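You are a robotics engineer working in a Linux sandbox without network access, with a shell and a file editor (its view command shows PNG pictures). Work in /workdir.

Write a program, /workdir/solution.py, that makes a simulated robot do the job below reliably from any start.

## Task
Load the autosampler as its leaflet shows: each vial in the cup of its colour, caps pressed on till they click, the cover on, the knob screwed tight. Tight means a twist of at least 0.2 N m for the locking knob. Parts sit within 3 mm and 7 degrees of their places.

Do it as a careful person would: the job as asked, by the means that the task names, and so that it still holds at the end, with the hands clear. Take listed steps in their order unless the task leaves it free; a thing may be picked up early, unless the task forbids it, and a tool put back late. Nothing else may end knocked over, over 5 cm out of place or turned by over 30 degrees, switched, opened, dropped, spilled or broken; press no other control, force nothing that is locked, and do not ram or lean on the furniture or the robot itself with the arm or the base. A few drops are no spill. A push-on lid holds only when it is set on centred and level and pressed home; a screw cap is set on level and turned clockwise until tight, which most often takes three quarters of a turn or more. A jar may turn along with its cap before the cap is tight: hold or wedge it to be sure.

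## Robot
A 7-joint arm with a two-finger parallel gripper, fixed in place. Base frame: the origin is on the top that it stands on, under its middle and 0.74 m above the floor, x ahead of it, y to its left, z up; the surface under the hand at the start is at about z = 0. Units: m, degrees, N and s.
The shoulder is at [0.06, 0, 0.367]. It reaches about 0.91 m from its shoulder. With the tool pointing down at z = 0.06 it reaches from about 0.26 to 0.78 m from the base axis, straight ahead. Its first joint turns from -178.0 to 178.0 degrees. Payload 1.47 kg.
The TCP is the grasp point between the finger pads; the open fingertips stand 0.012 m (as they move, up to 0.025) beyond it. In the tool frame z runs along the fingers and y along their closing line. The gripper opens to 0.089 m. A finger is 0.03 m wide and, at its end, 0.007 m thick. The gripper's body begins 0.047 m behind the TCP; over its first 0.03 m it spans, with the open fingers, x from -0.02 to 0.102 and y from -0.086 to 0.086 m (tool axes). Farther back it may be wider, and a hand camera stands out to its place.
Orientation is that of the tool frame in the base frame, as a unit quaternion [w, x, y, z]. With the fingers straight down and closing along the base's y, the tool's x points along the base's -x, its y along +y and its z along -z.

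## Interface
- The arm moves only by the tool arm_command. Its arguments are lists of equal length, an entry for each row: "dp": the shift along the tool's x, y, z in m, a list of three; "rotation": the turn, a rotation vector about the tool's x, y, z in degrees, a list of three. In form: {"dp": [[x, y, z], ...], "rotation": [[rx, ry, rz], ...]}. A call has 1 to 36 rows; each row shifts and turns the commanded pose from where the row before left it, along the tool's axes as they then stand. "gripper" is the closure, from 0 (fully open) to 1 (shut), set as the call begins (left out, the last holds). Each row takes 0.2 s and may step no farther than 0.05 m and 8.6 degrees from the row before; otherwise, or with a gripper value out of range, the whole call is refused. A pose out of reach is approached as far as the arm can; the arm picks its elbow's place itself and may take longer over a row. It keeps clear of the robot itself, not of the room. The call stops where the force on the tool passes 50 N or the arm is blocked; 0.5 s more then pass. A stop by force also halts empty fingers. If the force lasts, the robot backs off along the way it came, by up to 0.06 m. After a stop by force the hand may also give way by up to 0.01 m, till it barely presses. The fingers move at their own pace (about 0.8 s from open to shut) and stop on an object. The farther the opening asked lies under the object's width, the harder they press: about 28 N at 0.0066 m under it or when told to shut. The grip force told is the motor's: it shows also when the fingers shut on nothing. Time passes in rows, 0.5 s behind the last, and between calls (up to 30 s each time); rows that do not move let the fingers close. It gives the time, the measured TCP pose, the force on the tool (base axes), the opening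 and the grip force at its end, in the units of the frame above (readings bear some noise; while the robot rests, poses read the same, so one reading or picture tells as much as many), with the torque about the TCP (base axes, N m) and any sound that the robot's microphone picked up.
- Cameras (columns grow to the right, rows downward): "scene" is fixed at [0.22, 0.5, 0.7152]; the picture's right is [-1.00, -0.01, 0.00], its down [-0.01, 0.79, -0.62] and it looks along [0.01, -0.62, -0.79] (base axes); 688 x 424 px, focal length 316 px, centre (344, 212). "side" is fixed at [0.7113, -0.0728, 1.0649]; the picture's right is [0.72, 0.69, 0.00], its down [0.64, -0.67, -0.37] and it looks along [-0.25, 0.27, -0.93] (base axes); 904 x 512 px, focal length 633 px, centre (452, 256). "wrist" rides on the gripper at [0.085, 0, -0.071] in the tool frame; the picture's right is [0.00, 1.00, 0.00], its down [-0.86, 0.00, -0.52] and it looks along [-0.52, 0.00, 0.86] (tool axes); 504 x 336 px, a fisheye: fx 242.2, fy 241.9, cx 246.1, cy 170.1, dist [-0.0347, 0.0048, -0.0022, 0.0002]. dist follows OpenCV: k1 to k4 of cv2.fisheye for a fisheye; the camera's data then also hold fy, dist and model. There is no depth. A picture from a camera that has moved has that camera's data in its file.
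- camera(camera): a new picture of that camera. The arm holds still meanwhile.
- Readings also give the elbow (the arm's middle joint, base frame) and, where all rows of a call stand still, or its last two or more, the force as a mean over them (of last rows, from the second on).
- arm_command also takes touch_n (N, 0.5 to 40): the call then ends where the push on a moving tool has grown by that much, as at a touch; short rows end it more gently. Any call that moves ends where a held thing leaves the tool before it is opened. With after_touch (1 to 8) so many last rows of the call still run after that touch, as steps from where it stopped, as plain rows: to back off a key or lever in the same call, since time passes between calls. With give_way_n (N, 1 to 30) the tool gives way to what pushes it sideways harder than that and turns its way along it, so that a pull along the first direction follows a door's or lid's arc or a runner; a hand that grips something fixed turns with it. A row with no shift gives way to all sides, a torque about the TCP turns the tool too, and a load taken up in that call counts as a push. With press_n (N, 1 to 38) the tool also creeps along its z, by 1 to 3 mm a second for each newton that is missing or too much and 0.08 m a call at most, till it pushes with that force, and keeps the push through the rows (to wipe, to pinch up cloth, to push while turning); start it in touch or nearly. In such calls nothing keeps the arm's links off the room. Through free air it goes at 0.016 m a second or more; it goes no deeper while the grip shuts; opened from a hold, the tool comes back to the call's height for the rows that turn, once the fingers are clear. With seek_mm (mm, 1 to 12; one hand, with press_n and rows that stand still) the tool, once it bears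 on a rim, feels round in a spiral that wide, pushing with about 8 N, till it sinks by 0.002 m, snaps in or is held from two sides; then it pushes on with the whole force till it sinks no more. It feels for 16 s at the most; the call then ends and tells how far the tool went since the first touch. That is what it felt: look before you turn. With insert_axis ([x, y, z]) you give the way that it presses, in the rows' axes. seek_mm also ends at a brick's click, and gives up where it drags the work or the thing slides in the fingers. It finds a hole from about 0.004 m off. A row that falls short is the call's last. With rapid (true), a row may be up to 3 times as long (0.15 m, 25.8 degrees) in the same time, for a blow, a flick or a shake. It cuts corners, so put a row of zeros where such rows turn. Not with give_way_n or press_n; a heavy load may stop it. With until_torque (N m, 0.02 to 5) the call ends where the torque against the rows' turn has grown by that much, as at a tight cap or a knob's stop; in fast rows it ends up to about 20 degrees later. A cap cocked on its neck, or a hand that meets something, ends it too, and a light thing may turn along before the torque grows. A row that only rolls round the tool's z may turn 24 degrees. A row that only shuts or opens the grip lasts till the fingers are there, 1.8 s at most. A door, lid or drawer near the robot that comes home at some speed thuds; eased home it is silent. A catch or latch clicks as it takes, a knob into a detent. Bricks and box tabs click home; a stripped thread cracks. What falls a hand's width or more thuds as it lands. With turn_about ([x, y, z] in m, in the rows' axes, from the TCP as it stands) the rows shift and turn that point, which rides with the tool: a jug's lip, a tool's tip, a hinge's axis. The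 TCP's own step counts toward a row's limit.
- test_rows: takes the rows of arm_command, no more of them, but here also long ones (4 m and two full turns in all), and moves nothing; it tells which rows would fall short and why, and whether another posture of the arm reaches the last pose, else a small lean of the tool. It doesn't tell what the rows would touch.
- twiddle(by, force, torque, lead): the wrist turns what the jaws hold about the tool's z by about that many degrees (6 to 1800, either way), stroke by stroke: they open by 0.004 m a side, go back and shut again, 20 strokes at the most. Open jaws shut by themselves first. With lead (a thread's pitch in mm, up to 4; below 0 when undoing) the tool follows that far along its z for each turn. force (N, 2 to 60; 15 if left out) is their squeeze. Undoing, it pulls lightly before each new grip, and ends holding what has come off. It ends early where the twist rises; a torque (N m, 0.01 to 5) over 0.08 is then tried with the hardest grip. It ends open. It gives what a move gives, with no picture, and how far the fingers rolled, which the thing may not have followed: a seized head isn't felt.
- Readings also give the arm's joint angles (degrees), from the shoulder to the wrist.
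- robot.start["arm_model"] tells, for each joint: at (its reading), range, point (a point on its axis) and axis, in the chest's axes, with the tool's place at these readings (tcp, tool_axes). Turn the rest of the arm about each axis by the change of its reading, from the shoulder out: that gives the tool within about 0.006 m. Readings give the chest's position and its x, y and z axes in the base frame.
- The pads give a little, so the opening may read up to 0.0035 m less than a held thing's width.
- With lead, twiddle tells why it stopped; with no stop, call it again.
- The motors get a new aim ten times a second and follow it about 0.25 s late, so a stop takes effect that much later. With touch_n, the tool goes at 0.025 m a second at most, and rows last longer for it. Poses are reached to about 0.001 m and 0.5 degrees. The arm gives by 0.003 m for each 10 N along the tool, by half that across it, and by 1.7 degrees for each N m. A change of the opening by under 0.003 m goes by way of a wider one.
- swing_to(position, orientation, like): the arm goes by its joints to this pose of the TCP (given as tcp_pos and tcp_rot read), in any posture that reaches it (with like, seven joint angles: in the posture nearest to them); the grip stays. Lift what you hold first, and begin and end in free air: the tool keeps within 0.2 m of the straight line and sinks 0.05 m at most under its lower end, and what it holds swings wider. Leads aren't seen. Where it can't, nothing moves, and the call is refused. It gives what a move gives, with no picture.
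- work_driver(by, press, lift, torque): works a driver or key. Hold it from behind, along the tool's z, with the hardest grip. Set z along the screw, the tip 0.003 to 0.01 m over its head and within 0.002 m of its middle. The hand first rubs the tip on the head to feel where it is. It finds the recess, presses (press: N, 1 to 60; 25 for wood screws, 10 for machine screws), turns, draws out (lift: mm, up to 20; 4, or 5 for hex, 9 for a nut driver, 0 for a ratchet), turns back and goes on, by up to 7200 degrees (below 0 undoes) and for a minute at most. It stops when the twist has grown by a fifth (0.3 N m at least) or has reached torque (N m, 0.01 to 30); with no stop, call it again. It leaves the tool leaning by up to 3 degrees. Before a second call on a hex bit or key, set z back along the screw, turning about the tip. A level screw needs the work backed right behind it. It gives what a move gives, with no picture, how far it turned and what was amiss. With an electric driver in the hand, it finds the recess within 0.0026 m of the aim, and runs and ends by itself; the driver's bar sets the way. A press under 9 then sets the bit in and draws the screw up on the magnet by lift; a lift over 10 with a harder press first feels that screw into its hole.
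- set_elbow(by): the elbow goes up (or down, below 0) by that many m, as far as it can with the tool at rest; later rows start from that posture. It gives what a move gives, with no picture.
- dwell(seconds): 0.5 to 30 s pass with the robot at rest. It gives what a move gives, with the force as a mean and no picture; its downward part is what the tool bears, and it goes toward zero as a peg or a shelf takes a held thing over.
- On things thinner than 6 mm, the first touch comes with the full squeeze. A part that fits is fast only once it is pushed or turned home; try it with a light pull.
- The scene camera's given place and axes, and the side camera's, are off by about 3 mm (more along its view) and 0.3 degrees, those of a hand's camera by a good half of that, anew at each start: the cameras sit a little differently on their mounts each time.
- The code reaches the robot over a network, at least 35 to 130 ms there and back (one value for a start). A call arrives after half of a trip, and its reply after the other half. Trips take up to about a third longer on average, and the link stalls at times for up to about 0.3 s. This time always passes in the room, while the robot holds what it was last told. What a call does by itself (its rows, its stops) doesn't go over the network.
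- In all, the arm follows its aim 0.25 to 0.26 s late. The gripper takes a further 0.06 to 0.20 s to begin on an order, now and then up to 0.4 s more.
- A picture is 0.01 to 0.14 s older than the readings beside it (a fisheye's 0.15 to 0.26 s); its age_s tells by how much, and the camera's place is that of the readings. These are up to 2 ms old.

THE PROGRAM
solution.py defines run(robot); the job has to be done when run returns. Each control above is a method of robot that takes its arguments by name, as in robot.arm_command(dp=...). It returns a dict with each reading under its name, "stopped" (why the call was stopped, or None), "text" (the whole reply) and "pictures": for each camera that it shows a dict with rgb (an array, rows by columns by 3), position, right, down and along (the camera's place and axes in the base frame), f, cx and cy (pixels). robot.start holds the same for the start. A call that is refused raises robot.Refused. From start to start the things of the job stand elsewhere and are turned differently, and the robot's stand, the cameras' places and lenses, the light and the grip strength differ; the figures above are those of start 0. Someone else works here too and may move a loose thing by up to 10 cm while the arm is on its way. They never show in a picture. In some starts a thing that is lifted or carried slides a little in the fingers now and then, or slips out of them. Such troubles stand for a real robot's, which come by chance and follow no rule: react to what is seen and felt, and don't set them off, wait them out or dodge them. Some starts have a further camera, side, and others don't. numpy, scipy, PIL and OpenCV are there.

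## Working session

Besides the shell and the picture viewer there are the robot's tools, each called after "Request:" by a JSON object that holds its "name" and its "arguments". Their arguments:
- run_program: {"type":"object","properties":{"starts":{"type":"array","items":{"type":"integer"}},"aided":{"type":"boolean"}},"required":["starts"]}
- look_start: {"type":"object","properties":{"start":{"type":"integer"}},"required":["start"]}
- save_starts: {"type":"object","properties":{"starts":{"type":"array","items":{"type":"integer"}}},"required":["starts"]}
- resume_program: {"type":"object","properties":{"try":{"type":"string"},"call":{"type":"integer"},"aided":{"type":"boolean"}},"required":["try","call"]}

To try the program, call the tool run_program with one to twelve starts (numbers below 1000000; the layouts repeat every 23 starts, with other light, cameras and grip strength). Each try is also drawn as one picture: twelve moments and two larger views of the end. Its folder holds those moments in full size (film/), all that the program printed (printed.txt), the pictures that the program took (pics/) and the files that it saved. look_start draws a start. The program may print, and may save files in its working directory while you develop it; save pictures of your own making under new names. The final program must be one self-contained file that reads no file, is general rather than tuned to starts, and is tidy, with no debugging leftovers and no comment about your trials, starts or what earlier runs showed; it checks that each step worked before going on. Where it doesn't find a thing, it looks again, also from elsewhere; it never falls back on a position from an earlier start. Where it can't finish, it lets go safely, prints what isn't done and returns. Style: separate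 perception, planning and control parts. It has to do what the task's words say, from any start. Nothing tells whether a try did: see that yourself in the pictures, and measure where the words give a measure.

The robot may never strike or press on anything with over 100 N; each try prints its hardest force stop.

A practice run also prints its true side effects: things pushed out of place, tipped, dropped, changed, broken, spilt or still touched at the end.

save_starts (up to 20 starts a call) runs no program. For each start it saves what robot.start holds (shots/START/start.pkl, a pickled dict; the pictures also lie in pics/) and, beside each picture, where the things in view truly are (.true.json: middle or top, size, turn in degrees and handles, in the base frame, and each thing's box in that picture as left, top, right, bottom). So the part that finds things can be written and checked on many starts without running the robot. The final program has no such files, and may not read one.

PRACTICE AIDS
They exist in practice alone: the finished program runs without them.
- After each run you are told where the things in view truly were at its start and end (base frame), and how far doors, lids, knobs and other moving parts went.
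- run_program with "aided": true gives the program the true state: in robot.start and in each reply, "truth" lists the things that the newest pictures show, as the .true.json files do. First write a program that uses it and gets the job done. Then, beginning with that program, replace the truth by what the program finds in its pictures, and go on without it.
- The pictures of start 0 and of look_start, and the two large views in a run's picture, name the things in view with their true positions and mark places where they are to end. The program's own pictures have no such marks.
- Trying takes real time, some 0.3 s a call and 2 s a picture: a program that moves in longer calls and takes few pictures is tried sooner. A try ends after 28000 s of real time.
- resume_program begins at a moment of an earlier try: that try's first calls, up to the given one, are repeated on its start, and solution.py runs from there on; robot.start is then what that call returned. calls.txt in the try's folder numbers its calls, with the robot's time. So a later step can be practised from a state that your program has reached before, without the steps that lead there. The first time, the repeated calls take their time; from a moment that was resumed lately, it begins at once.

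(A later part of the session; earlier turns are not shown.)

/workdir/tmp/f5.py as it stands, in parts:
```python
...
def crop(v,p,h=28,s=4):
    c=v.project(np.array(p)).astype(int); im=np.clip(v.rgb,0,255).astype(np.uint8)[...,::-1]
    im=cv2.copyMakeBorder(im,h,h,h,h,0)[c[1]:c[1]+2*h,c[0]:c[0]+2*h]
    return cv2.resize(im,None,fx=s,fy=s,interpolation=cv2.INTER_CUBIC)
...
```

Request:
{"name": "run_program", "arguments": {"starts": [412,413,414,415,416,417,418,419,420,421,422,423]}}

```text
start 412: the program ran to its end; ended at 1103 s after 466 calls; force stops 0; side effects: none; picture: runs/059_start412/film.png
truly, at the start (base frame, m): vial carousel middle [0.675, 0.322, 0.039], turned -135.0 degrees; blank vial middle [0.612, 0.416, 0.032], turned 1.0 degrees; standard vial middle [0.462, 0.528, 0.026], turned -83.0 degrees; autosampler vial middle [0.634, 0.498, 0.032], turned -124.0 degrees; autosampler vial middle [0.342, 0.372, 0.026], turned -109.0 degrees; autosampler vial middle [0.434, 0.318, 0.032], turned 46.0 degrees; autosampler vial middle [0.512, 0.365, 0.032], turned 135.0 degrees; autosampler vial middle [0.734, 0.417, 0.032], turned -33.0 degrees; standard vial middle [0.343, 0.258, 0.032], turned 139.0 degrees; carousel cover middle [0.392, 0.039, 0.015], turned -135.0 degrees; snap cap middle [0.409, 0.35, 0.012], turned -88.0 degrees; snap cap middle [0.149, 0.148, 0.006], turned -165.0 degrees; snap cap middle [0.416, 0.466, 0.006], turned -59.0 degrees; snap cap middle [0.385, 0.3, 0.012], turned -129.0 degrees; snap cap middle [0.197, 0.205, 0.006], turned -110.0 degrees; snap cap middle [0.289, 0.192, 0.012], turned 159.0 degrees
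truly, at the end (base frame, m): vial carousel middle [0.513, 0.194, 0.081], turned -135.0 degrees; blank vial middle [0.471, 0.236, 0.082], turned -28.0 degrees; standard vial middle [0.513, 0.254, 0.082], turned -83.0 degrees; autosampler vial middle [0.47, 0.152, 0.082], turned -140.0 degrees; autosampler vial middle [0.513, 0.134, 0.082], turned -110.0 degrees; autosampler vial middle [0.556, 0.151, 0.082], turned 15.0 degrees; autosampler vial middle [0.574, 0.194, 0.082], turned 120.0 degrees; autosampler vial middle [0.556, 0.237, 0.082], turned -40.0 degrees; standard vial middle [0.454, 0.194, 0.082], turned 124.0 degrees; carousel cover middle [0.513, 0.195, 0.123], turned -136.0 degrees; snap cap middle [0.471, 0.236, 0.106], turned 166.0 degrees; snap cap middle [0.513, 0.254, 0.106], turned -143.0 degrees; snap cap middle [0.574, 0.194, 0.106], turned -89.0 degrees; snap cap middle [0.47, 0.152, 0.106], turned -165.0 degrees; snap cap middle [0.556, 0.237, 0.106], turned 116.0 degrees; snap cap middle [0.513, 0.134, 0.106], turned 137.0 degrees
The autosampler is loaded.

start 413: the program ran to its end; ended at 950 s after 394 calls; force stops 0; side effects: none; picture: runs/059_start413/film.png
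truly, at the start (base frame, m): vial carousel middle [0.705, -0.35, 0.039], turned 180.0 degrees; blank vial middle [0.654, -0.176, 0.032], turned 35.0 degrees; standard vial middle [0.752, -0.078, 0.026], turned -79.0 degrees; autosampler vial middle [0.646, -0.221, 0.032], turned -131.0 degrees; autosampler vial middle [0.365, -0.168, 0.032], turned 62.0 degrees; autosampler vial middle [0.257, -0.07, 0.026], turned 16.0 degrees; autosampler vial middle [0.83, -0.303, 0.032], turned -72.0 degrees; autosampler vial middle [0.438, -0.206, 0.032], turned 54.0 degrees; standard vial middle [0.5, -0.058, 0.026], turned 174.0 degrees; carousel cover middle [0.305, -0.35, 0.015], turned 180.0 degrees; snap cap middle [0.518, -0.145, 0.012], turned -133.0 degrees; snap cap middle [0.309, -0.216, 0.012], turned -78.0 degrees; snap cap middle [0.257, 0.017, 0.006], turned 137.0 degrees; snap cap middle [0.388, -0.044, 0.006], turned -118.0 degrees; snap cap middle [0.528, -0.204, 0.012], turned -120.0 degrees; snap cap middle [0.06, -0.254, 0.006], turned -157.0 degrees
truly, at the end (base frame, m): vial carousel middle [0.5, -0.325, 0.081], turned -179.0 degrees; blank vial middle [0.5, -0.265, 0.082], turned 57.0 degrees; standard vial middle [0.542, -0.283, 0.082], turned -64.0 degrees; autosampler vial middle [0.44, -0.326, 0.082], turned -147.0 degrees; autosampler vial middle [0.459, -0.368, 0.082], turned 10.0 degrees; autosampler vial middle [0.501, -0.385, 0.082], turned -7.0 degrees; autosampler vial middle [0.543, -0.367, 0.082], turned -101.0 degrees; autosampler vial middle [0.561, -0.324, 0.082], turned 100.0 degrees; standard vial middle [0.458, -0.283, 0.082], turned 158.0 degrees; carousel cover middle [0.501, -0.324, 0.123], turned 180.0 degrees; snap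 cap middle [0.5, -0.265, 0.106], turned -71.0 degrees; snap cap middle [0.458, -0.283, 0.106], turned -61.0 degrees; snap cap middle [0.543, -0.367, 0.106], turned 78.0 degrees; snap cap middle [0.459, -0.368, 0.106], turned -154.0 degrees; snap cap middle [0.44, -0.326, 0.106], turned 98.0 degrees; snap cap middle [0.561, -0.324, 0.106], turned -96.0 degrees
The autosampler is loaded.

start 414: the program ran to its end; ended at 928 s after 378 calls; force stops 0; side effects: none; picture: runs/059_start414/film.png
truly, at the start (base frame, m): vial carousel middle [0.245, 0.35, 0.039], turned 0.0 degrees; blank vial middle [0.526, 0.092, 0.026], turned -23.0 degrees; standard vial middle [0.372, 0.205, 0.032], turned -40.0 degrees; autosampler vial middle [0.131, 0.327, 0.032], turned -22.0 degrees; autosampler vial middle [0.442, 0.055, 0.026], turned -131.0 degrees; autosampler vial middle [0.335, 0.024, 0.026], turned 71.0 degrees; autosampler vial middle [0.292, 0.094, 0.026], turned 136.0 degrees; autosampler vial middle [0.07, 0.334, 0.026], turned 125.0 degrees; standard vial middle [0.257, 0.193, 0.032], turned -118.0 degrees; carousel cover middle [0.645, 0.35, 0.015], turned 0.0 degrees; snap cap middle [0.633, 0.095, 0.006], turned 106.0 degrees; snap cap middle [0.36, 0.159, 0.012], turned -79.0 degrees; snap cap middle [0.513, 0.199, 0.012], turned 115.0 degrees; snap cap middle [0.585, 0.221, 0.012], turned -174.0 degrees; snap cap middle [0.673, 0.219, 0.012], turned 100.0 degrees; snap cap middle [0.558, 0.178, 0.012], turned -53.0 degrees
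truly, at the end (base frame, m): vial carousel middle [0.45, 0.325, 0.081], turned 0.0 degrees; blank vial middle [0.451, 0.265, 0.082], turned 7.0 degrees; standard vial middle [0.493, 0.283, 0.082], turned -77.0 degrees; autosampler vial middle [0.511, 0.325, 0.082], turned -60.0 degrees; autosampler vial middle [0.493, 0.368, 0.082], turned -100.0 degrees; autosampler vial middle [0.45, 0.386, 0.082], turned 116.0 degrees; autosampler vial middle [0.407, 0.368, 0.082], turned -173.0 degrees; autosampler vial middle [0.39, 0.326, 0.082], turned 79.0 degrees; standard vial middle [0.408, 0.283, 0.082], turned -142.0 degrees; carousel cover middle [0.45, 0.326, 0.123], turned 0.0 degrees; snap cap middle [0.451, 0.265, 0.106], turned 136.0 degrees; snap cap middle [0.493, 0.283, 0.106], turned -49.0 degrees; snap cap middle [0.511, 0.325, 0.106], turned 93.0 degrees; snap cap middle [0.493, 0.368, 0.106], turned -157.0 degrees; snap cap middle [0.407, 0.368, 0.106], turned 122.0 degrees; snap cap middle [0.45, 0.386, 0.106], turned -25.0 degrees
The autosampler is loaded.

start 415: the program ran to its end; ended at 1191 s after 495 calls; force stops 0; side effects: none; picture: runs/059_start415/film.png
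truly, at the start (base frame, m): vial carousel middle [0.655, -0.4, 0.039], turned 180.0 degrees; blank vial middle [0.771, -0.328, 0.032], turned -113.0 degrees; standard vial middle [0.517, -0.09, 0.026], turned 89.0 degrees; autosampler vial middle [0.713, -0.202, 0.032], turned -90.0 degrees; autosampler vial middle [0.427, -0.119, 0.026], turned 128.0 degrees; autosampler vial middle [0.669, -0.116, 0.026], turned 106.0 degrees; autosampler vial middle [0.66, -0.291, 0.032], turned -130.0 degrees; autosampler vial middle [0.76, -0.157, 0.026], turned -27.0 degrees; standard vial middle [0.475, -0.118, 0.026], turned 24.0 degrees; carousel cover middle [0.255, -0.4, 0.015], turned -180.0 degrees; snap cap middle [0.159, -0.103, 0.006], turned -90.0 degrees; snap cap middle [0.521, -0.224, 0.012], turned 34.0 degrees; snap cap middle [0.058, -0.215, 0.006], turned -114.0 degrees; snap cap middle [0.363, -0.142, 0.006], turned -31.0 degrees; snap cap middle [0.414, -0.238, 0.012], turned -111.0 degrees; snap cap middle [0.427, -0.055, 0.006], turned -132.0 degrees
truly, at the end (base frame, m): vial carousel middle [0.45, -0.376, 0.081], turned 179.0 degrees; blank vial middle [0.451, -0.315, 0.082], turned -121.0 degrees; standard vial middle [0.493, -0.334, 0.082], turned 104.0 degrees; autosampler vial middle [0.39, -0.375, 0.082], turned -113.0 degrees; autosampler vial middle [0.407, -0.418, 0.082], turned 71.0 degrees; autosampler vial middle [0.449, -0.436, 0.082], turned 79.0 degrees; autosampler vial middle [0.492, -0.419, 0.082], turned -160.0 degrees; autosampler vial middle [0.51, -0.375, 0.082], turned -49.0 degrees; standard vial middle [0.408, -0.333, 0.082], turned -15.0 degrees; carousel cover middle [0.45, -0.376, 0.123], turned 180.0 degrees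; snap cap middle [0.451, -0.315, 0.106], turned -110.0 degrees; snap cap middle [0.408, -0.333, 0.106], turned 2.0 degrees; snap cap middle [0.51, -0.375, 0.106], turned -53.0 degrees; snap cap middle [0.407, -0.418, 0.106], turned -68.0 degrees; snap cap middle [0.39, -0.375, 0.106], turned -119.0 degrees; snap cap middle [0.449, -0.436, 0.106], turned -170.0 degrees
blue cap at cup 6: it slipped out of the fingers
red cap at cup 8: it slipped out of the fingers
The autosampler is loaded.

start 416: the program ran to its end; ended at 965 s after 397 calls; force stops 0; side effects: none; picture: runs/059_start416/film.png
truly, at the start (base frame, m): vial carousel middle [0.758, -0.15, 0.039], turned 75.0 degrees; blank vial middle [0.742, 0.046, 0.032], turned 6.0 degrees; standard vial middle [0.646, 0.05, 0.032], turned -77.0 degrees; autosampler vial middle [0.793, 0.028, 0.032], turned -180.0 degrees; autosampler vial middle [0.651, 0.114, 0.026], turned 1.0 degrees; autosampler vial middle [0.476, 0.039, 0.032], turned 141.0 degrees; autosampler vial middle [0.725, 0.193, 0.026], turned 173.0 degrees; autosampler vial middle [0.418, 0.163, 0.026], turned -121.0 degrees; standard vial middle [0.603, 0.133, 0.026], turned -87.0 degrees; carousel cover middle [0.305, -0.15, 0.015], turned 180.0 degrees; snap cap middle [0.408, 0.017, 0.012], turned 16.0 degrees; snap cap middle [0.635, -0.011, 0.012], turned -14.0 degrees; snap cap middle [0.096, -0.249, 0.006], turned -140.0 degrees; snap cap middle [0.194, -0.049, 0.012], turned 150.0 degrees; snap cap middle [0.562, 0.023, 0.012], turned 35.0 degrees; snap cap middle [0.113, -0.172, 0.006], turned 142.0 degrees
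truly, at the end (base frame, m): vial carousel middle [0.5, -0.125, 0.081], turned -180.0 degrees; blank vial middle [0.5, -0.066, 0.082], turned -22.0 degrees; standard vial middle [0.458, -0.084, 0.082], turned -91.0 degrees; autosampler vial middle [0.441, -0.125, 0.082], turned 159.0 degrees; autosampler vial middle [0.458, -0.168, 0.082], turned 0.0 degrees; autosampler vial middle [0.501, -0.185, 0.082], turned 96.0 degrees; autosampler vial middle [0.543, -0.168, 0.082], turned 135.0 degrees; autosampler vial middle [0.56, -0.125, 0.082], turned -158.0 degrees; standard vial middle [0.542, -0.083, 0.082], turned -94.0 degrees; carousel cover middle [0.501, -0.125, 0.123], turned 180.0 degrees; snap cap middle [0.5, -0.066, 0.106], turned 8.0 degrees; snap cap middle [0.458, -0.084, 0.106], turned -20.0 degrees; snap cap middle [0.56, -0.125, 0.106], turned -72.0 degrees; snap cap middle [0.458, -0.168, 0.106], turned 139.0 degrees; snap cap middle [0.441, -0.125, 0.106], turned -39.0 degrees; snap cap middle [0.543, -0.168, 0.106], turned -165.0 degrees
The autosampler is loaded.

start 417: the program ran to its end; ended at 976 s after 393 calls; force stops 0; side effects: none; picture: runs/059_start417/film.png
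truly, at the start (base frame, m): vial carousel middle [0.401, 0.717, 0.039], turned 99.0 degrees; blank vial middle [0.474, 0.601, 0.032], turned 94.0 degrees; standard vial middle [0.074, 0.647, 0.026], turned -46.0 degrees; autosampler vial middle [0.11, 0.447, 0.026], turned 3.0 degrees; autosampler vial middle [0.269, 0.626, 0.032], turned 40.0 degrees; autosampler vial middle [0.429, 0.6, 0.032], turned 5.0 degrees; autosampler vial middle [0.115, 0.523, 0.026], turned 150.0 degrees; autosampler vial middle [0.118, 0.66, 0.026], turned -84.0 degrees; standard vial middle [0.248, 0.681, 0.032], turned -86.0 degrees; carousel cover middle [0.4, 0.255, 0.015], turned -90.0 degrees; snap cap middle [0.105, 0.386, 0.006], turned 22.0 degrees; snap cap middle [0.253, 0.568, 0.012], turned -59.0 degrees; snap cap middle [0.317, 0.151, 0.012], turned 100.0 degrees; snap cap middle [0.084, 0.24, 0.006], turned 156.0 degrees; snap cap middle [0.41, 0.042, 0.006], turned 80.0 degrees; snap cap middle [0.269, 0.324, 0.012], turned -120.0 degrees
truly, at the end (base frame, m): vial carousel middle [0.375, 0.45, 0.081], turned -90.0 degrees; blank vial middle [0.316, 0.45, 0.082], turned 94.0 degrees; standard vial middle [0.333, 0.493, 0.082], turned -62.0 degrees; autosampler vial middle [0.375, 0.391, 0.082], turned -28.0 degrees; autosampler vial middle [0.418, 0.408, 0.082], turned -20.0 degrees; autosampler vial middle [0.436, 0.451, 0.082], turned -10.0 degrees; autosampler vial middle [0.417, 0.493, 0.082], turned 128.0 degrees; autosampler vial middle [0.375, 0.51, 0.082], turned -76.0 degrees; standard vial middle [0.332, 0.408, 0.082], turned -101.0 degrees; carousel cover middle [0.374, 0.451, 0.123], turned -90.0 degrees; snap cap middle [0.316, 0.45, 0.106],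 turned 8.0 degrees; snap cap middle [0.333, 0.493, 0.106], turned -47.0 degrees; snap cap middle [0.436, 0.451, 0.106], turned 122.0 degrees; snap cap middle [0.417, 0.493, 0.106], turned 103.0 degrees; snap cap middle [0.375, 0.51, 0.106], turned 133.0 degrees; snap cap middle [0.375, 0.391, 0.106], turned -142.0 degrees
red cap at cup 8: it is not where it was
The autosampler is loaded.

start 418: the program ran to its end; ended at 947 s after 384 calls; force stops 0; side effects: none; picture: runs/059_start418/film.png
truly, at the start (base frame, m): vial carousel middle [0.705, -0.35, 0.039], turned 180.0 degrees; blank vial middle [0.554, -0.027, 0.026], turned 45.0 degrees; standard vial middle [0.645, -0.067, 0.026], turned 177.0 degrees; autosampler vial middle [0.516, -0.15, 0.032], turned -44.0 degrees; autosampler vial middle [0.82, -0.27, 0.032], turned 67.0 degrees; autosampler vial middle [0.549, -0.206, 0.032], turned -147.0 degrees; autosampler vial middle [0.776, -0.182, 0.032], turned -97.0 degrees; autosampler vial middle [0.602, -0.166, 0.032], turned -132.0 degrees; standard vial middle [0.703, -0.038, 0.026], turned -44.0 degrees; carousel cover middle [0.305, -0.35, 0.015], turned 180.0 degrees; snap cap middle [0.106, -0.357, 0.006], turned -80.0 degrees; snap cap middle [0.642, -0.184, 0.012], turned 91.0 degrees; snap cap middle [0.188, -0.403, 0.012], turned 46.0 degrees; snap cap middle [0.431, -0.048, 0.006], turned -85.0 degrees; snap cap middle [0.375, -0.083, 0.006], turned 175.0 degrees; snap cap middle [0.377, -0.028, 0.006], turned -147.0 degrees
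truly, at the end (base frame, m): vial carousel middle [0.5, -0.325, 0.081], turned 180.0 degrees; blank vial middle [0.5, -0.265, 0.082], turned 7.0 degrees; standard vial middle [0.458, -0.282, 0.082], turned 161.0 degrees; autosampler vial middle [0.44, -0.325, 0.082], turned -67.0 degrees; autosampler vial middle [0.458, -0.368, 0.082], turned 6.0 degrees; autosampler vial middle [0.501, -0.385, 0.082], turned 167.0 degrees; autosampler vial middle [0.543, -0.367, 0.082], turned -134.0 degrees; autosampler vial middle [0.56, -0.325, 0.082], turned -155.0 degrees; standard vial middle [0.542, -0.283, 0.082], turned -36.0 degrees; carousel cover middle [0.5, -0.325, 0.123], turned 180.0 degrees; snap cap middle [0.5, -0.265, 0.106], turned -27.0 degrees; snap cap middle [0.458, -0.282, 0.106], turned 112.0 degrees; snap cap middle [0.543, -0.367, 0.106], turned 68.0 degrees; snap cap middle [0.458, -0.368, 0.106], turned -123.0 degrees; snap cap middle [0.44, -0.325, 0.106], turned 153.0 degrees; snap cap middle [0.501, -0.385, 0.106], turned 175.0 degrees
The autosampler is loaded.

start 419: the program ran to its end; ended at 983 s after 398 calls; force stops 0; side effects: none; picture: runs/059_start419/film.png
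truly, at the start (base frame, m): vial carousel middle [0.229, 0.405, 0.039], turned 80.0 degrees; blank vial middle [0.505, 0.219, 0.032], turned 170.0 degrees; standard vial middle [0.384, 0.207, 0.032], turned -10.0 degrees; autosampler vial middle [0.26, 0.266, 0.032], turned -129.0 degrees; autosampler vial middle [0.34, 0.129, 0.026], turned 145.0 degrees; autosampler vial middle [0.274, 0.217, 0.032], turned -171.0 degrees; autosampler vial middle [0.308, 0.279, 0.032], turned -15.0 degrees; autosampler vial middle [0.375, 0.052, 0.026], turned 157.0 degrees; standard vial middle [0.412, 0.263, 0.032], turned 21.0 degrees; carousel cover middle [0.645, 0.4, 0.015], turned 0.0 degrees; snap cap middle [0.503, 0.108, 0.006], turned 98.0 degrees; snap cap middle [0.727, 0.065, 0.006], turned 84.0 degrees; snap cap middle [0.457, 0.223, 0.012], turned 156.0 degrees; snap cap middle [0.549, 0.129, 0.006], turned -14.0 degrees; snap cap middle [0.807, 0.123, 0.006], turned 59.0 degrees; snap cap middle [0.392, 0.114, 0.006], turned -128.0 degrees
truly, at the end (base frame, m): vial carousel middle [0.45, 0.375, 0.081], turned 0.0 degrees; blank vial middle [0.45, 0.315, 0.082], turned 176.0 degrees; standard vial middle [0.493, 0.332, 0.082], turned -32.0 degrees; autosampler vial middle [0.51, 0.375, 0.082], turned -143.0 degrees; autosampler vial middle [0.492, 0.418, 0.082], turned 163.0 degrees; autosampler vial middle [0.45, 0.435, 0.082], turned -163.0 degrees; autosampler vial middle [0.408, 0.417, 0.082], turned -44.0 degrees; autosampler vial middle [0.39, 0.375, 0.082], turned -158.0 degrees; standard vial middle [0.408, 0.333, 0.082], turned 134.0 degrees; carousel cover middle [0.45, 0.376, 0.123], turned 0.0 degrees; snap cap middle [0.45, 0.315, 0.106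], turned 121.0 degrees; snap cap middle [0.408, 0.333, 0.106], turned 92.0 degrees; snap cap middle [0.51, 0.375, 0.106], turned 163.0 degrees; snap cap middle [0.45, 0.435, 0.106], turned 24.0 degrees; snap cap middle [0.39, 0.375, 0.106], turned 105.0 degrees; snap cap middle [0.408, 0.417, 0.106], turned -98.0 degrees
brown vial at cup 2: it is not where it was
The autosampler is loaded.

start 420: the program ran to its end; ended at 1082 s after 419 calls; force stops 0; side effects: none; picture: runs/059_start420/film.png
truly, at the start (base frame, m): vial carousel middle [0.746, 0.18, 0.039], turned -135.0 degrees; blank vial middle [0.438, 0.272, 0.026], turned -93.0 degrees; standard vial middle [0.527, 0.336, 0.011], turned -144.0 degrees; autosampler vial middle [0.548, 0.189, 0.032], turned 141.0 degrees; autosampler vial middle [0.411, 0.011, 0.032], turned 150.0 degrees; autosampler vial middle [0.45, 0.326, 0.026], turned -132.0 degrees; autosampler vial middle [0.525, 0.425, 0.026], turned 97.0 degrees; autosampler vial middle [0.829, 0.261, 0.032], turned 55.0 degrees; standard vial middle [0.656, 0.291, 0.032], turned -123.0 degrees; carousel cover middle [0.463, -0.103, 0.015], turned -135.0 degrees; snap cap middle [0.38, -0.207, 0.012], turned 106.0 degrees; snap cap middle [0.344, 0.073, 0.012], turned -59.0 degrees; snap cap middle [0.401, 0.24, 0.006], turned -161.0 degrees; snap cap middle [0.343, -0.151, 0.012], turned -30.0 degrees; snap cap middle [0.419, 0.2, 0.006], turned 37.0 degrees; snap cap middle [0.419, 0.112, 0.012], turned 45.0 degrees
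truly, at the end (base frame, m): vial carousel middle [0.584, 0.053, 0.081], turned -135.0 degrees; blank vial middle [0.541, 0.096, 0.082], turned -123.0 degrees; standard vial middle [0.584, 0.114, 0.082], turned 5.0 degrees; autosampler vial middle [0.541, 0.011, 0.082], turned 110.0 degrees; autosampler vial middle [0.583, -0.006, 0.082], turned 120.0 degrees; autosampler vial middle [0.626, 0.011, 0.082], turned -169.0 degrees; autosampler vial middle [0.644, 0.053, 0.082], turned 44.0 degrees; autosampler vial middle [0.626, 0.096, 0.082], turned 40.0 degrees; standard vial middle [0.524, 0.053, 0.082], turned -153.0 degrees; carousel cover middle [0.584, 0.052, 0.123], turned -135.0 degrees; snap cap middle [0.541, 0.096, 0.106], turned 75.0 degrees; snap cap middle [0.524, 0.053, 0.106], turned -21.0 degrees; snap cap middle [0.626, 0.011, 0.106], turned 162.0 degrees; snap cap middle [0.644, 0.053, 0.106], turned 0.0 degrees; snap cap middle [0.583, -0.006, 0.106], turned 81.0 degrees; snap cap middle [0.541, 0.011, 0.106], turned 12.0 degrees
blue cap at cup 3: the fingers did not close on it
The autosampler is loaded.

start 421: the program ran to its end; ended at 1001 s after 414 calls; force stops 0; side effects: none; picture: runs/059_start421/film.png
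truly, at the start (base frame, m): vial carousel middle [0.705, -0.25, 0.039], turned 180.0 degrees; blank vial middle [0.702, -0.047, 0.032], turned 48.0 degrees; standard vial middle [0.667, 0.037, 0.026], turned 133.0 degrees; autosampler vial middle [0.711, 0.081, 0.026], turned 85.0 degrees; autosampler vial middle [0.387, -0.056, 0.032], turned 117.0 degrees; autosampler vial middle [0.424, 0.04, 0.026], turned 125.0 degrees; autosampler vial middle [0.567, -0.085, 0.032], turned 11.0 degrees; autosampler vial middle [0.771, 0.057, 0.026], turned 85.0 degrees; standard vial middle [0.75, -0.05, 0.032], turned -70.0 degrees; carousel cover middle [0.305, -0.25, 0.015], turned 180.0 degrees; snap cap middle [0.52, -0.077, 0.012], turned -61.0 degrees; snap cap middle [0.099, -0.251, 0.006], turned -136.0 degrees; snap cap middle [0.329, 0.098, 0.006], turned 113.0 degrees; snap cap middle [0.186, -0.271, 0.012], turned -52.0 degrees; snap cap middle [0.458, -0.1, 0.012], turned -124.0 degrees; snap cap middle [0.54, 0.052, 0.006], turned 59.0 degrees
truly, at the end (base frame, m): vial carousel middle [0.5, -0.225, 0.081], turned -180.0 degrees; blank vial middle [0.5, -0.165, 0.082], turned 19.0 degrees; standard vial middle [0.542, -0.183, 0.082], turned 140.0 degrees; autosampler vial middle [0.44, -0.225, 0.082], turned 47.0 degrees; autosampler vial middle [0.458, -0.268, 0.082], turned 50.0 degrees; autosampler vial middle [0.5, -0.285, 0.082], turned 86.0 degrees; autosampler vial middle [0.543, -0.268, 0.082], turned -11.0 degrees; autosampler vial middle [0.561, -0.225, 0.082], turned 55.0 degrees; standard vial middle [0.458, -0.183, 0.082], turned -86.0 degrees; carousel cover middle [0.5, -0.224, 0.123], turned 179.0 degrees; snap cap middle [0.5, -0.165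, 0.106], turned -76.0 degrees; snap cap middle [0.542, -0.183, 0.106], turned -83.0 degrees; snap cap middle [0.561, -0.225, 0.106], turned 34.0 degrees; snap cap middle [0.543, -0.268, 0.106], turned 16.0 degrees; snap cap middle [0.44, -0.225, 0.106], turned 123.0 degrees; snap cap middle [0.5, -0.285, 0.106], turned 14.0 degrees
carousel: the fingers did not close on it
blue cap at cup 7: it slipped out of the fingers
The autosampler is loaded.

start 422: the program ran to its end; ended at 919 s after 374 calls; force stops 0; side effects: none; picture: runs/059_start422/film.png
truly, at the start (base frame, m): vial carousel middle [0.746, 0.18, 0.039], turned -135.0 degrees; blank vial middle [0.802, 0.301, 0.032], turned -105.0 degrees; standard vial middle [0.656, 0.248, 0.032], turned 166.0 degrees; autosampler vial middle [0.633, 0.292, 0.032], turned -31.0 degrees; autosampler vial middle [0.615, 0.345, 0.032], turned 108.0 degrees; autosampler vial middle [0.287, 0.148, 0.026], turned 115.0 degrees; autosampler vial middle [0.336, 0.189, 0.026], turned -129.0 degrees; autosampler vial middle [0.555, 0.245, 0.032], turned 139.0 degrees; standard vial middle [0.481, 0.206, 0.032], turned -105.0 degrees; carousel cover middle [0.463, -0.103, 0.015], turned -135.0 degrees; snap cap middle [0.217, 0.136, 0.006], turned -12.0 degrees; snap cap middle [0.476, 0.358, 0.006], turned -110.0 degrees; snap cap middle [0.303, -0.104, 0.012], turned -9.0 degrees; snap cap middle [0.456, 0.167, 0.012], turned 63.0 degrees; snap cap middle [0.388, 0.22, 0.006], turned -87.0 degrees; snap cap middle [0.316, 0.089, 0.006], turned 113.0 degrees
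truly, at the end (base frame, m): vial carousel middle [0.584, 0.053, 0.081], turned -135.0 degrees; blank vial middle [0.542, 0.096, 0.082], turned -119.0 degrees; standard vial middle [0.585, 0.113, 0.082], turned 173.0 degrees; autosampler vial middle [0.542, 0.011, 0.082], turned -52.0 degrees; autosampler vial middle [0.584, -0.007, 0.082], turned 48.0 degrees; autosampler vial middle [0.626, 0.01, 0.082], turned 84.0 degrees; autosampler vial middle [0.644, 0.052, 0.082], turned -153.0 degrees; autosampler vial middle [0.627, 0.095, 0.082], turned 116.0 degrees; standard vial middle [0.524, 0.054, 0.082], turned -135.0 degrees; carousel cover middle [0.584, 0.053, 0.123], turned -135.0 degrees; snap cap middle [0.542, 0.096, 0.106], turned -42.0 degrees; snap cap middle [0.524, 0.054, 0.106], turned -156.0 degrees; snap cap middle [0.644, 0.052, 0.106], turned 6.0 degrees; snap cap middle [0.542, 0.011, 0.106], turned 131.0 degrees; snap cap middle [0.584, -0.007, 0.106], turned -125.0 degrees; snap cap middle [0.626, 0.01, 0.106], turned 158.0 degrees
The autosampler is loaded.

start 423: the program ran to its end; ended at 917 s after 434 calls; force stops 0; side effects: none; picture: runs/059_start423/film.png
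truly, at the start (base frame, m): vial carousel middle [0.4, 0.655, 0.039], turned -90.0 degrees; blank vial middle [0.235, 0.482, 0.032], turned 164.0 degrees; standard vial middle [0.277, 0.687, 0.032], turned -90.0 degrees; autosampler vial middle [0.376, 0.77, 0.032], turned 164.0 degrees; autosampler vial middle [0.133, 0.522, 0.026], turned 180.0 degrees; autosampler vial middle [0.109, 0.381, 0.026], turned -114.0 degrees; autosampler vial middle [0.062, 0.629, 0.026], turned -25.0 degrees; autosampler vial middle [0.258, 0.409, 0.032], turned -72.0 degrees; standard vial middle [0.29, 0.612, 0.032], turned -102.0 degrees; carousel cover middle [0.4, 0.255, 0.015], turned -90.0 degrees; snap cap middle [0.408, 0.139, 0.012], turned -88.0 degrees; snap cap middle [0.196, 0.401, 0.012], turned 114.0 degrees; snap cap middle [0.481, 0.039, 0.006], turned 118.0 degrees; snap cap middle [0.108, 0.302, 0.006], turned 144.0 degrees; snap cap middle [0.262, 0.209, 0.012], turned 158.0 degrees; snap cap middle [0.199, 0.169, 0.012], turned 132.0 degrees
truly, at the end (base frame, m): vial carousel middle [0.375, 0.451, 0.081], turned -89.0 degrees; blank vial middle [0.315, 0.45, 0.082], turned 150.0 degrees; standard vial middle [0.333, 0.492, 0.082], turned -95.0 degrees; autosampler vial middle [0.376, 0.391, 0.082], turned 150.0 degrees; autosampler vial middle [0.418, 0.408, 0.082], turned 114.0 degrees; autosampler vial middle [0.435, 0.451, 0.082], turned -144.0 degrees; autosampler vial middle [0.417, 0.494, 0.082], turned -56.0 degrees; autosampler vial middle [0.375, 0.511, 0.082], turned -11.0 degrees; standard vial middle [0.333, 0.407, 0.082], turned -102.0 degrees; carousel cover middle [0.4, 0.255, 0.015], turned -90.0 degrees; snap cap middle [0.315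, 0.45, 0.106], turned -50.0 degrees; snap cap middle [0.333, 0.407, 0.106], turned 130.0 degrees; snap cap middle [0.417, 0.494, 0.106], turned 143.0 degrees; snap cap middle [0.435, 0.451, 0.106], turned 117.0 degrees; snap cap middle [0.418, 0.408, 0.106], turned 155.0 degrees; snap cap middle [0.166, 0.958, 0.012], turned -107.0 degrees
blue cap at cup 4: the fingers did not close on it
blue cap at cup 6: it slipped out of the fingers
blue cap at cup 7: the fingers cannot get at it
blue cap at cup 7: the fingers cannot get at it
blue cap at cup 7: the fingers cannot get at it
blue cap at cup 7: the fingers cannot get at it
blue cap at cup 7: the fingers cannot get at it
blue cap at cup 7: the fingers cannot get at it
blue cap at cup 7: the fingers cannot get at it
blue cap at cup 7: the fingers cannot get at it
blue cap at cup 7: the fingers cannot get at it
blue cap at cup 7: the fingers cannot get at it
Stopped: it keeps going wrong. Not done: blue cap at cup 7, red cap at cup 8, cover, orange knob
```

```bash
cd /workdir && cmp solution.py old/final_059.py && echo same && python3 - <<'EOF'
from PIL import Image
im=Image.open('runs/059_start412/film.png'); print(im.size)
import glob
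ims=[Image.open(sorted(glob.glob(f'runs/059_start{s}/pics/*wrist.png'),key=lambda f:int(f.split('/')[-1].split('_')[0]))[-1]) for s in range(412,424)]
W,H=ims[0].size
m=Image.new('RGB',(W*4,H*3))
for i,x in enumerate(ims): m.paste(x.resize((W,H)),((i%4)*W,(i//4)*H))
m.save('tmp/m1.png')
EOF
```

```text
same
(1280, 1000)
```

View /workdir/tmp/m1.png

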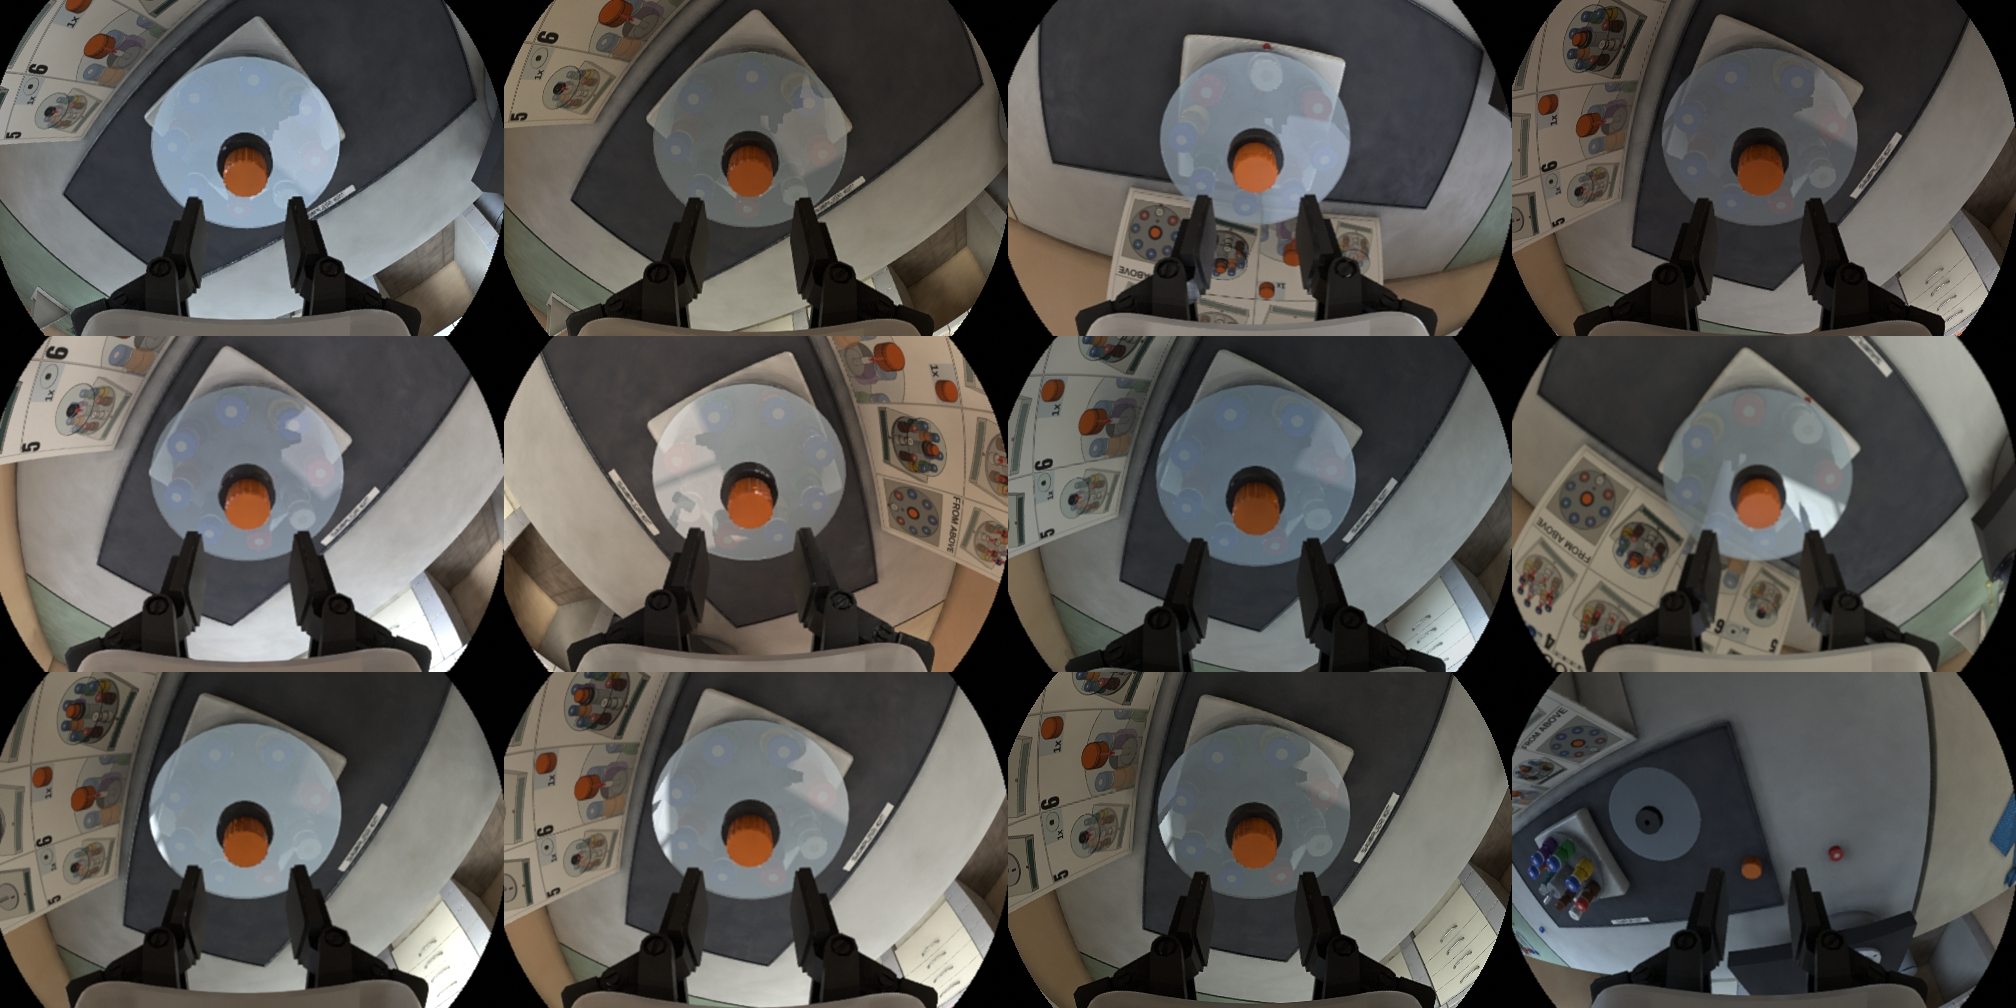

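View /workdir/runs/059_start423/film.png

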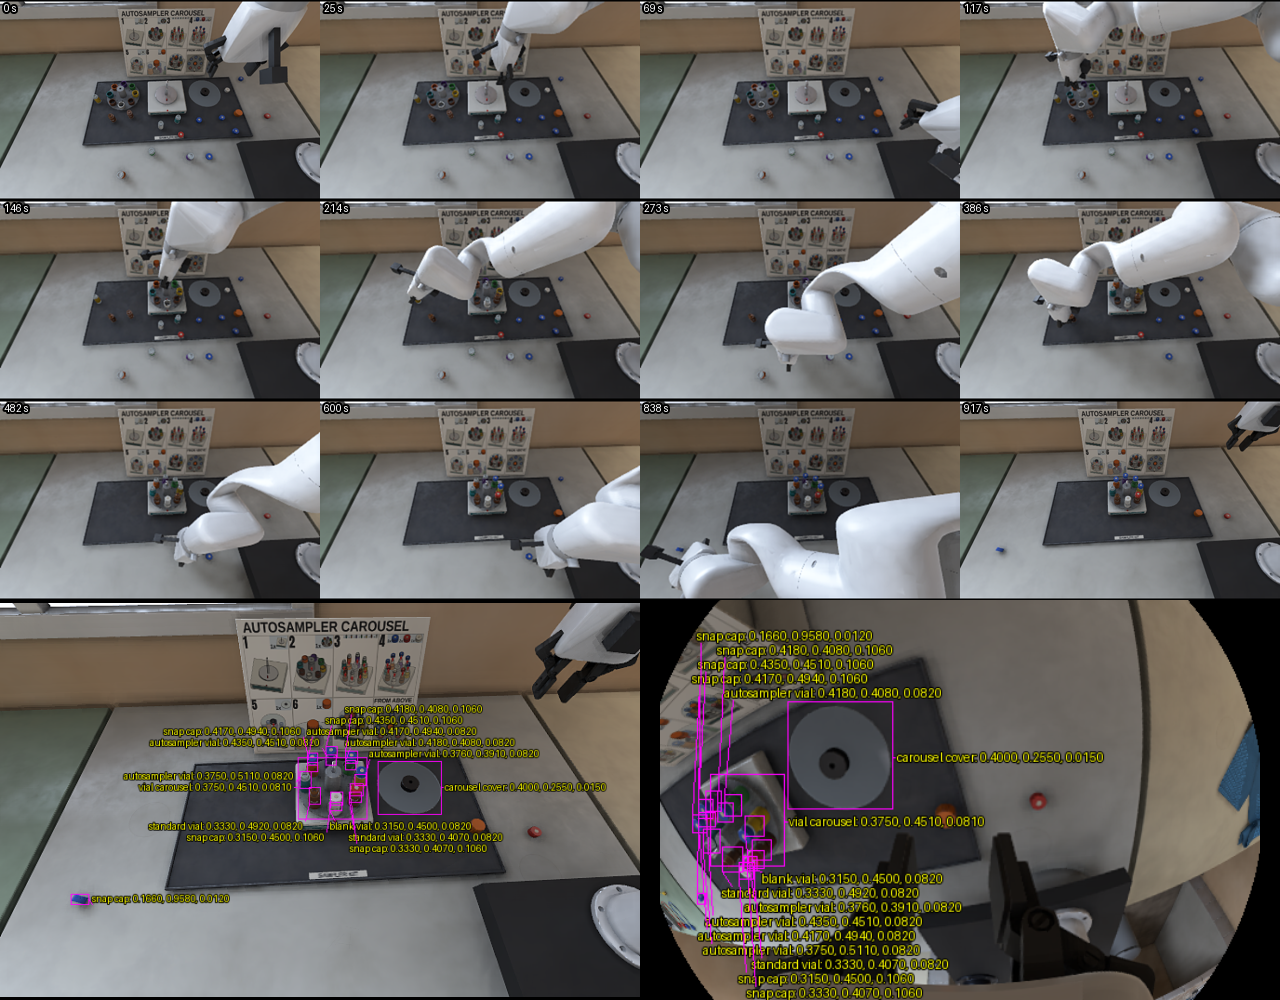

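```bash
cd /workdir && python3 - <<'EOF'
from PIL import Image
import glob
m=Image.new('RGB',(480*4,400*3))
for i,s in enumerate(range(412,423)):
    fs=sorted(glob.glob(f'runs/059_start{s}/pics/*wrist.png'),key=lambda f:int(f.split('/')[-1].split('_')[0]))
    m.paste(Image.open(fs[-10]).crop((126,10,366,210)).resize((480,400),Image.LANCZOS),((i%4)*480,(i//4)*400))
m.save('tmp/m1.png')
EOF
```

```text
(no output)
```

View /workdir/tmp/m1.png

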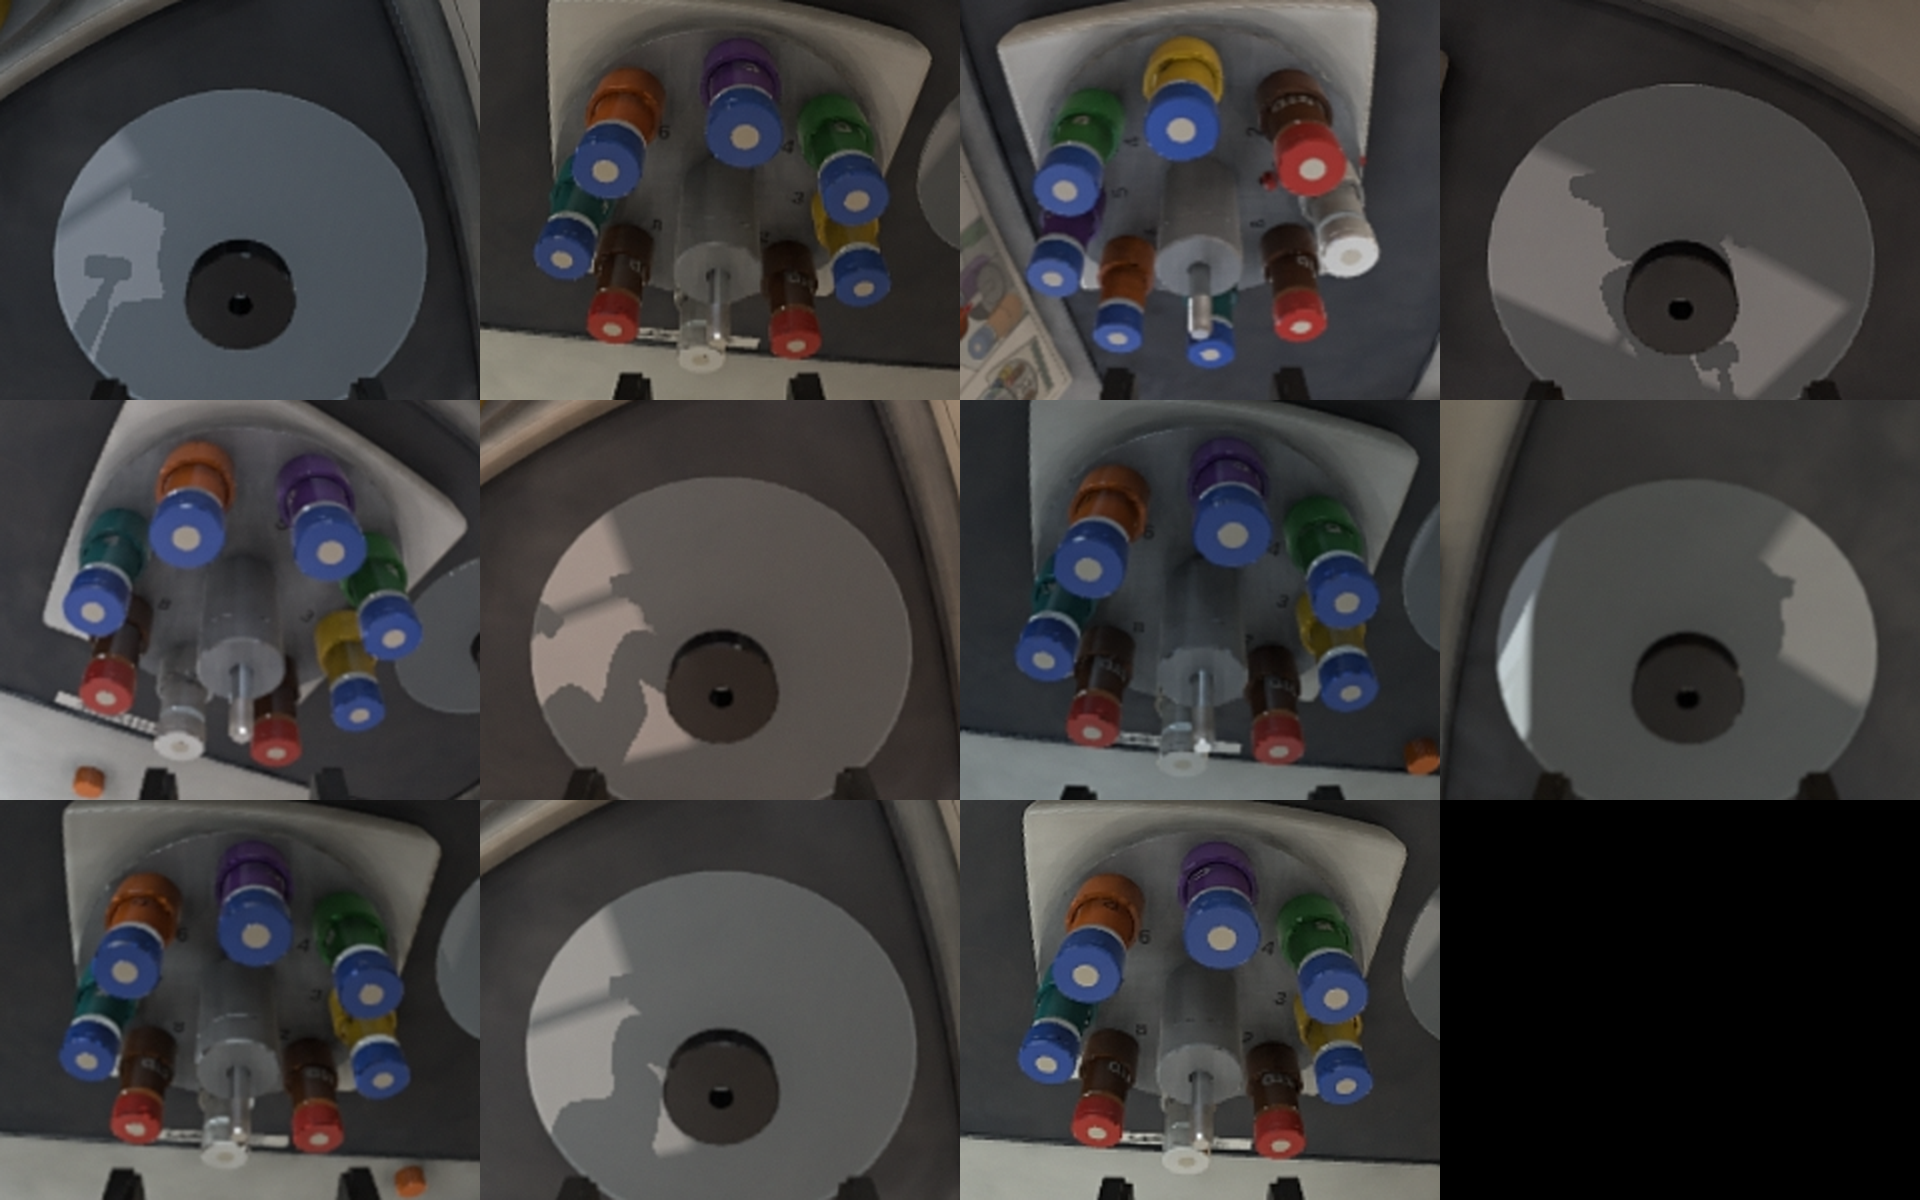

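```bash
cd /workdir && python3 - <<'EOF'
from PIL import Image
import glob
m=Image.new('RGB',(360*5,300*4))
for i,s in enumerate((412,415,417,419,421)):
    fs=sorted(glob.glob(f'runs/059_start{s}/pics/*wrist.png'),key=lambda f:int(f.split('/')[-1].split('_')[0]))
    for j,k in enumerate((-11,-12,-14,-16)):
        m.paste(Image.open(fs[k]).crop((126,10,366,210)).resize((360,300),Image.LANCZOS),(i*360,j*300))
m.save('tmp/m1.png')
EOF
```

```text
(no output)
```

View /workdir/tmp/m1.png

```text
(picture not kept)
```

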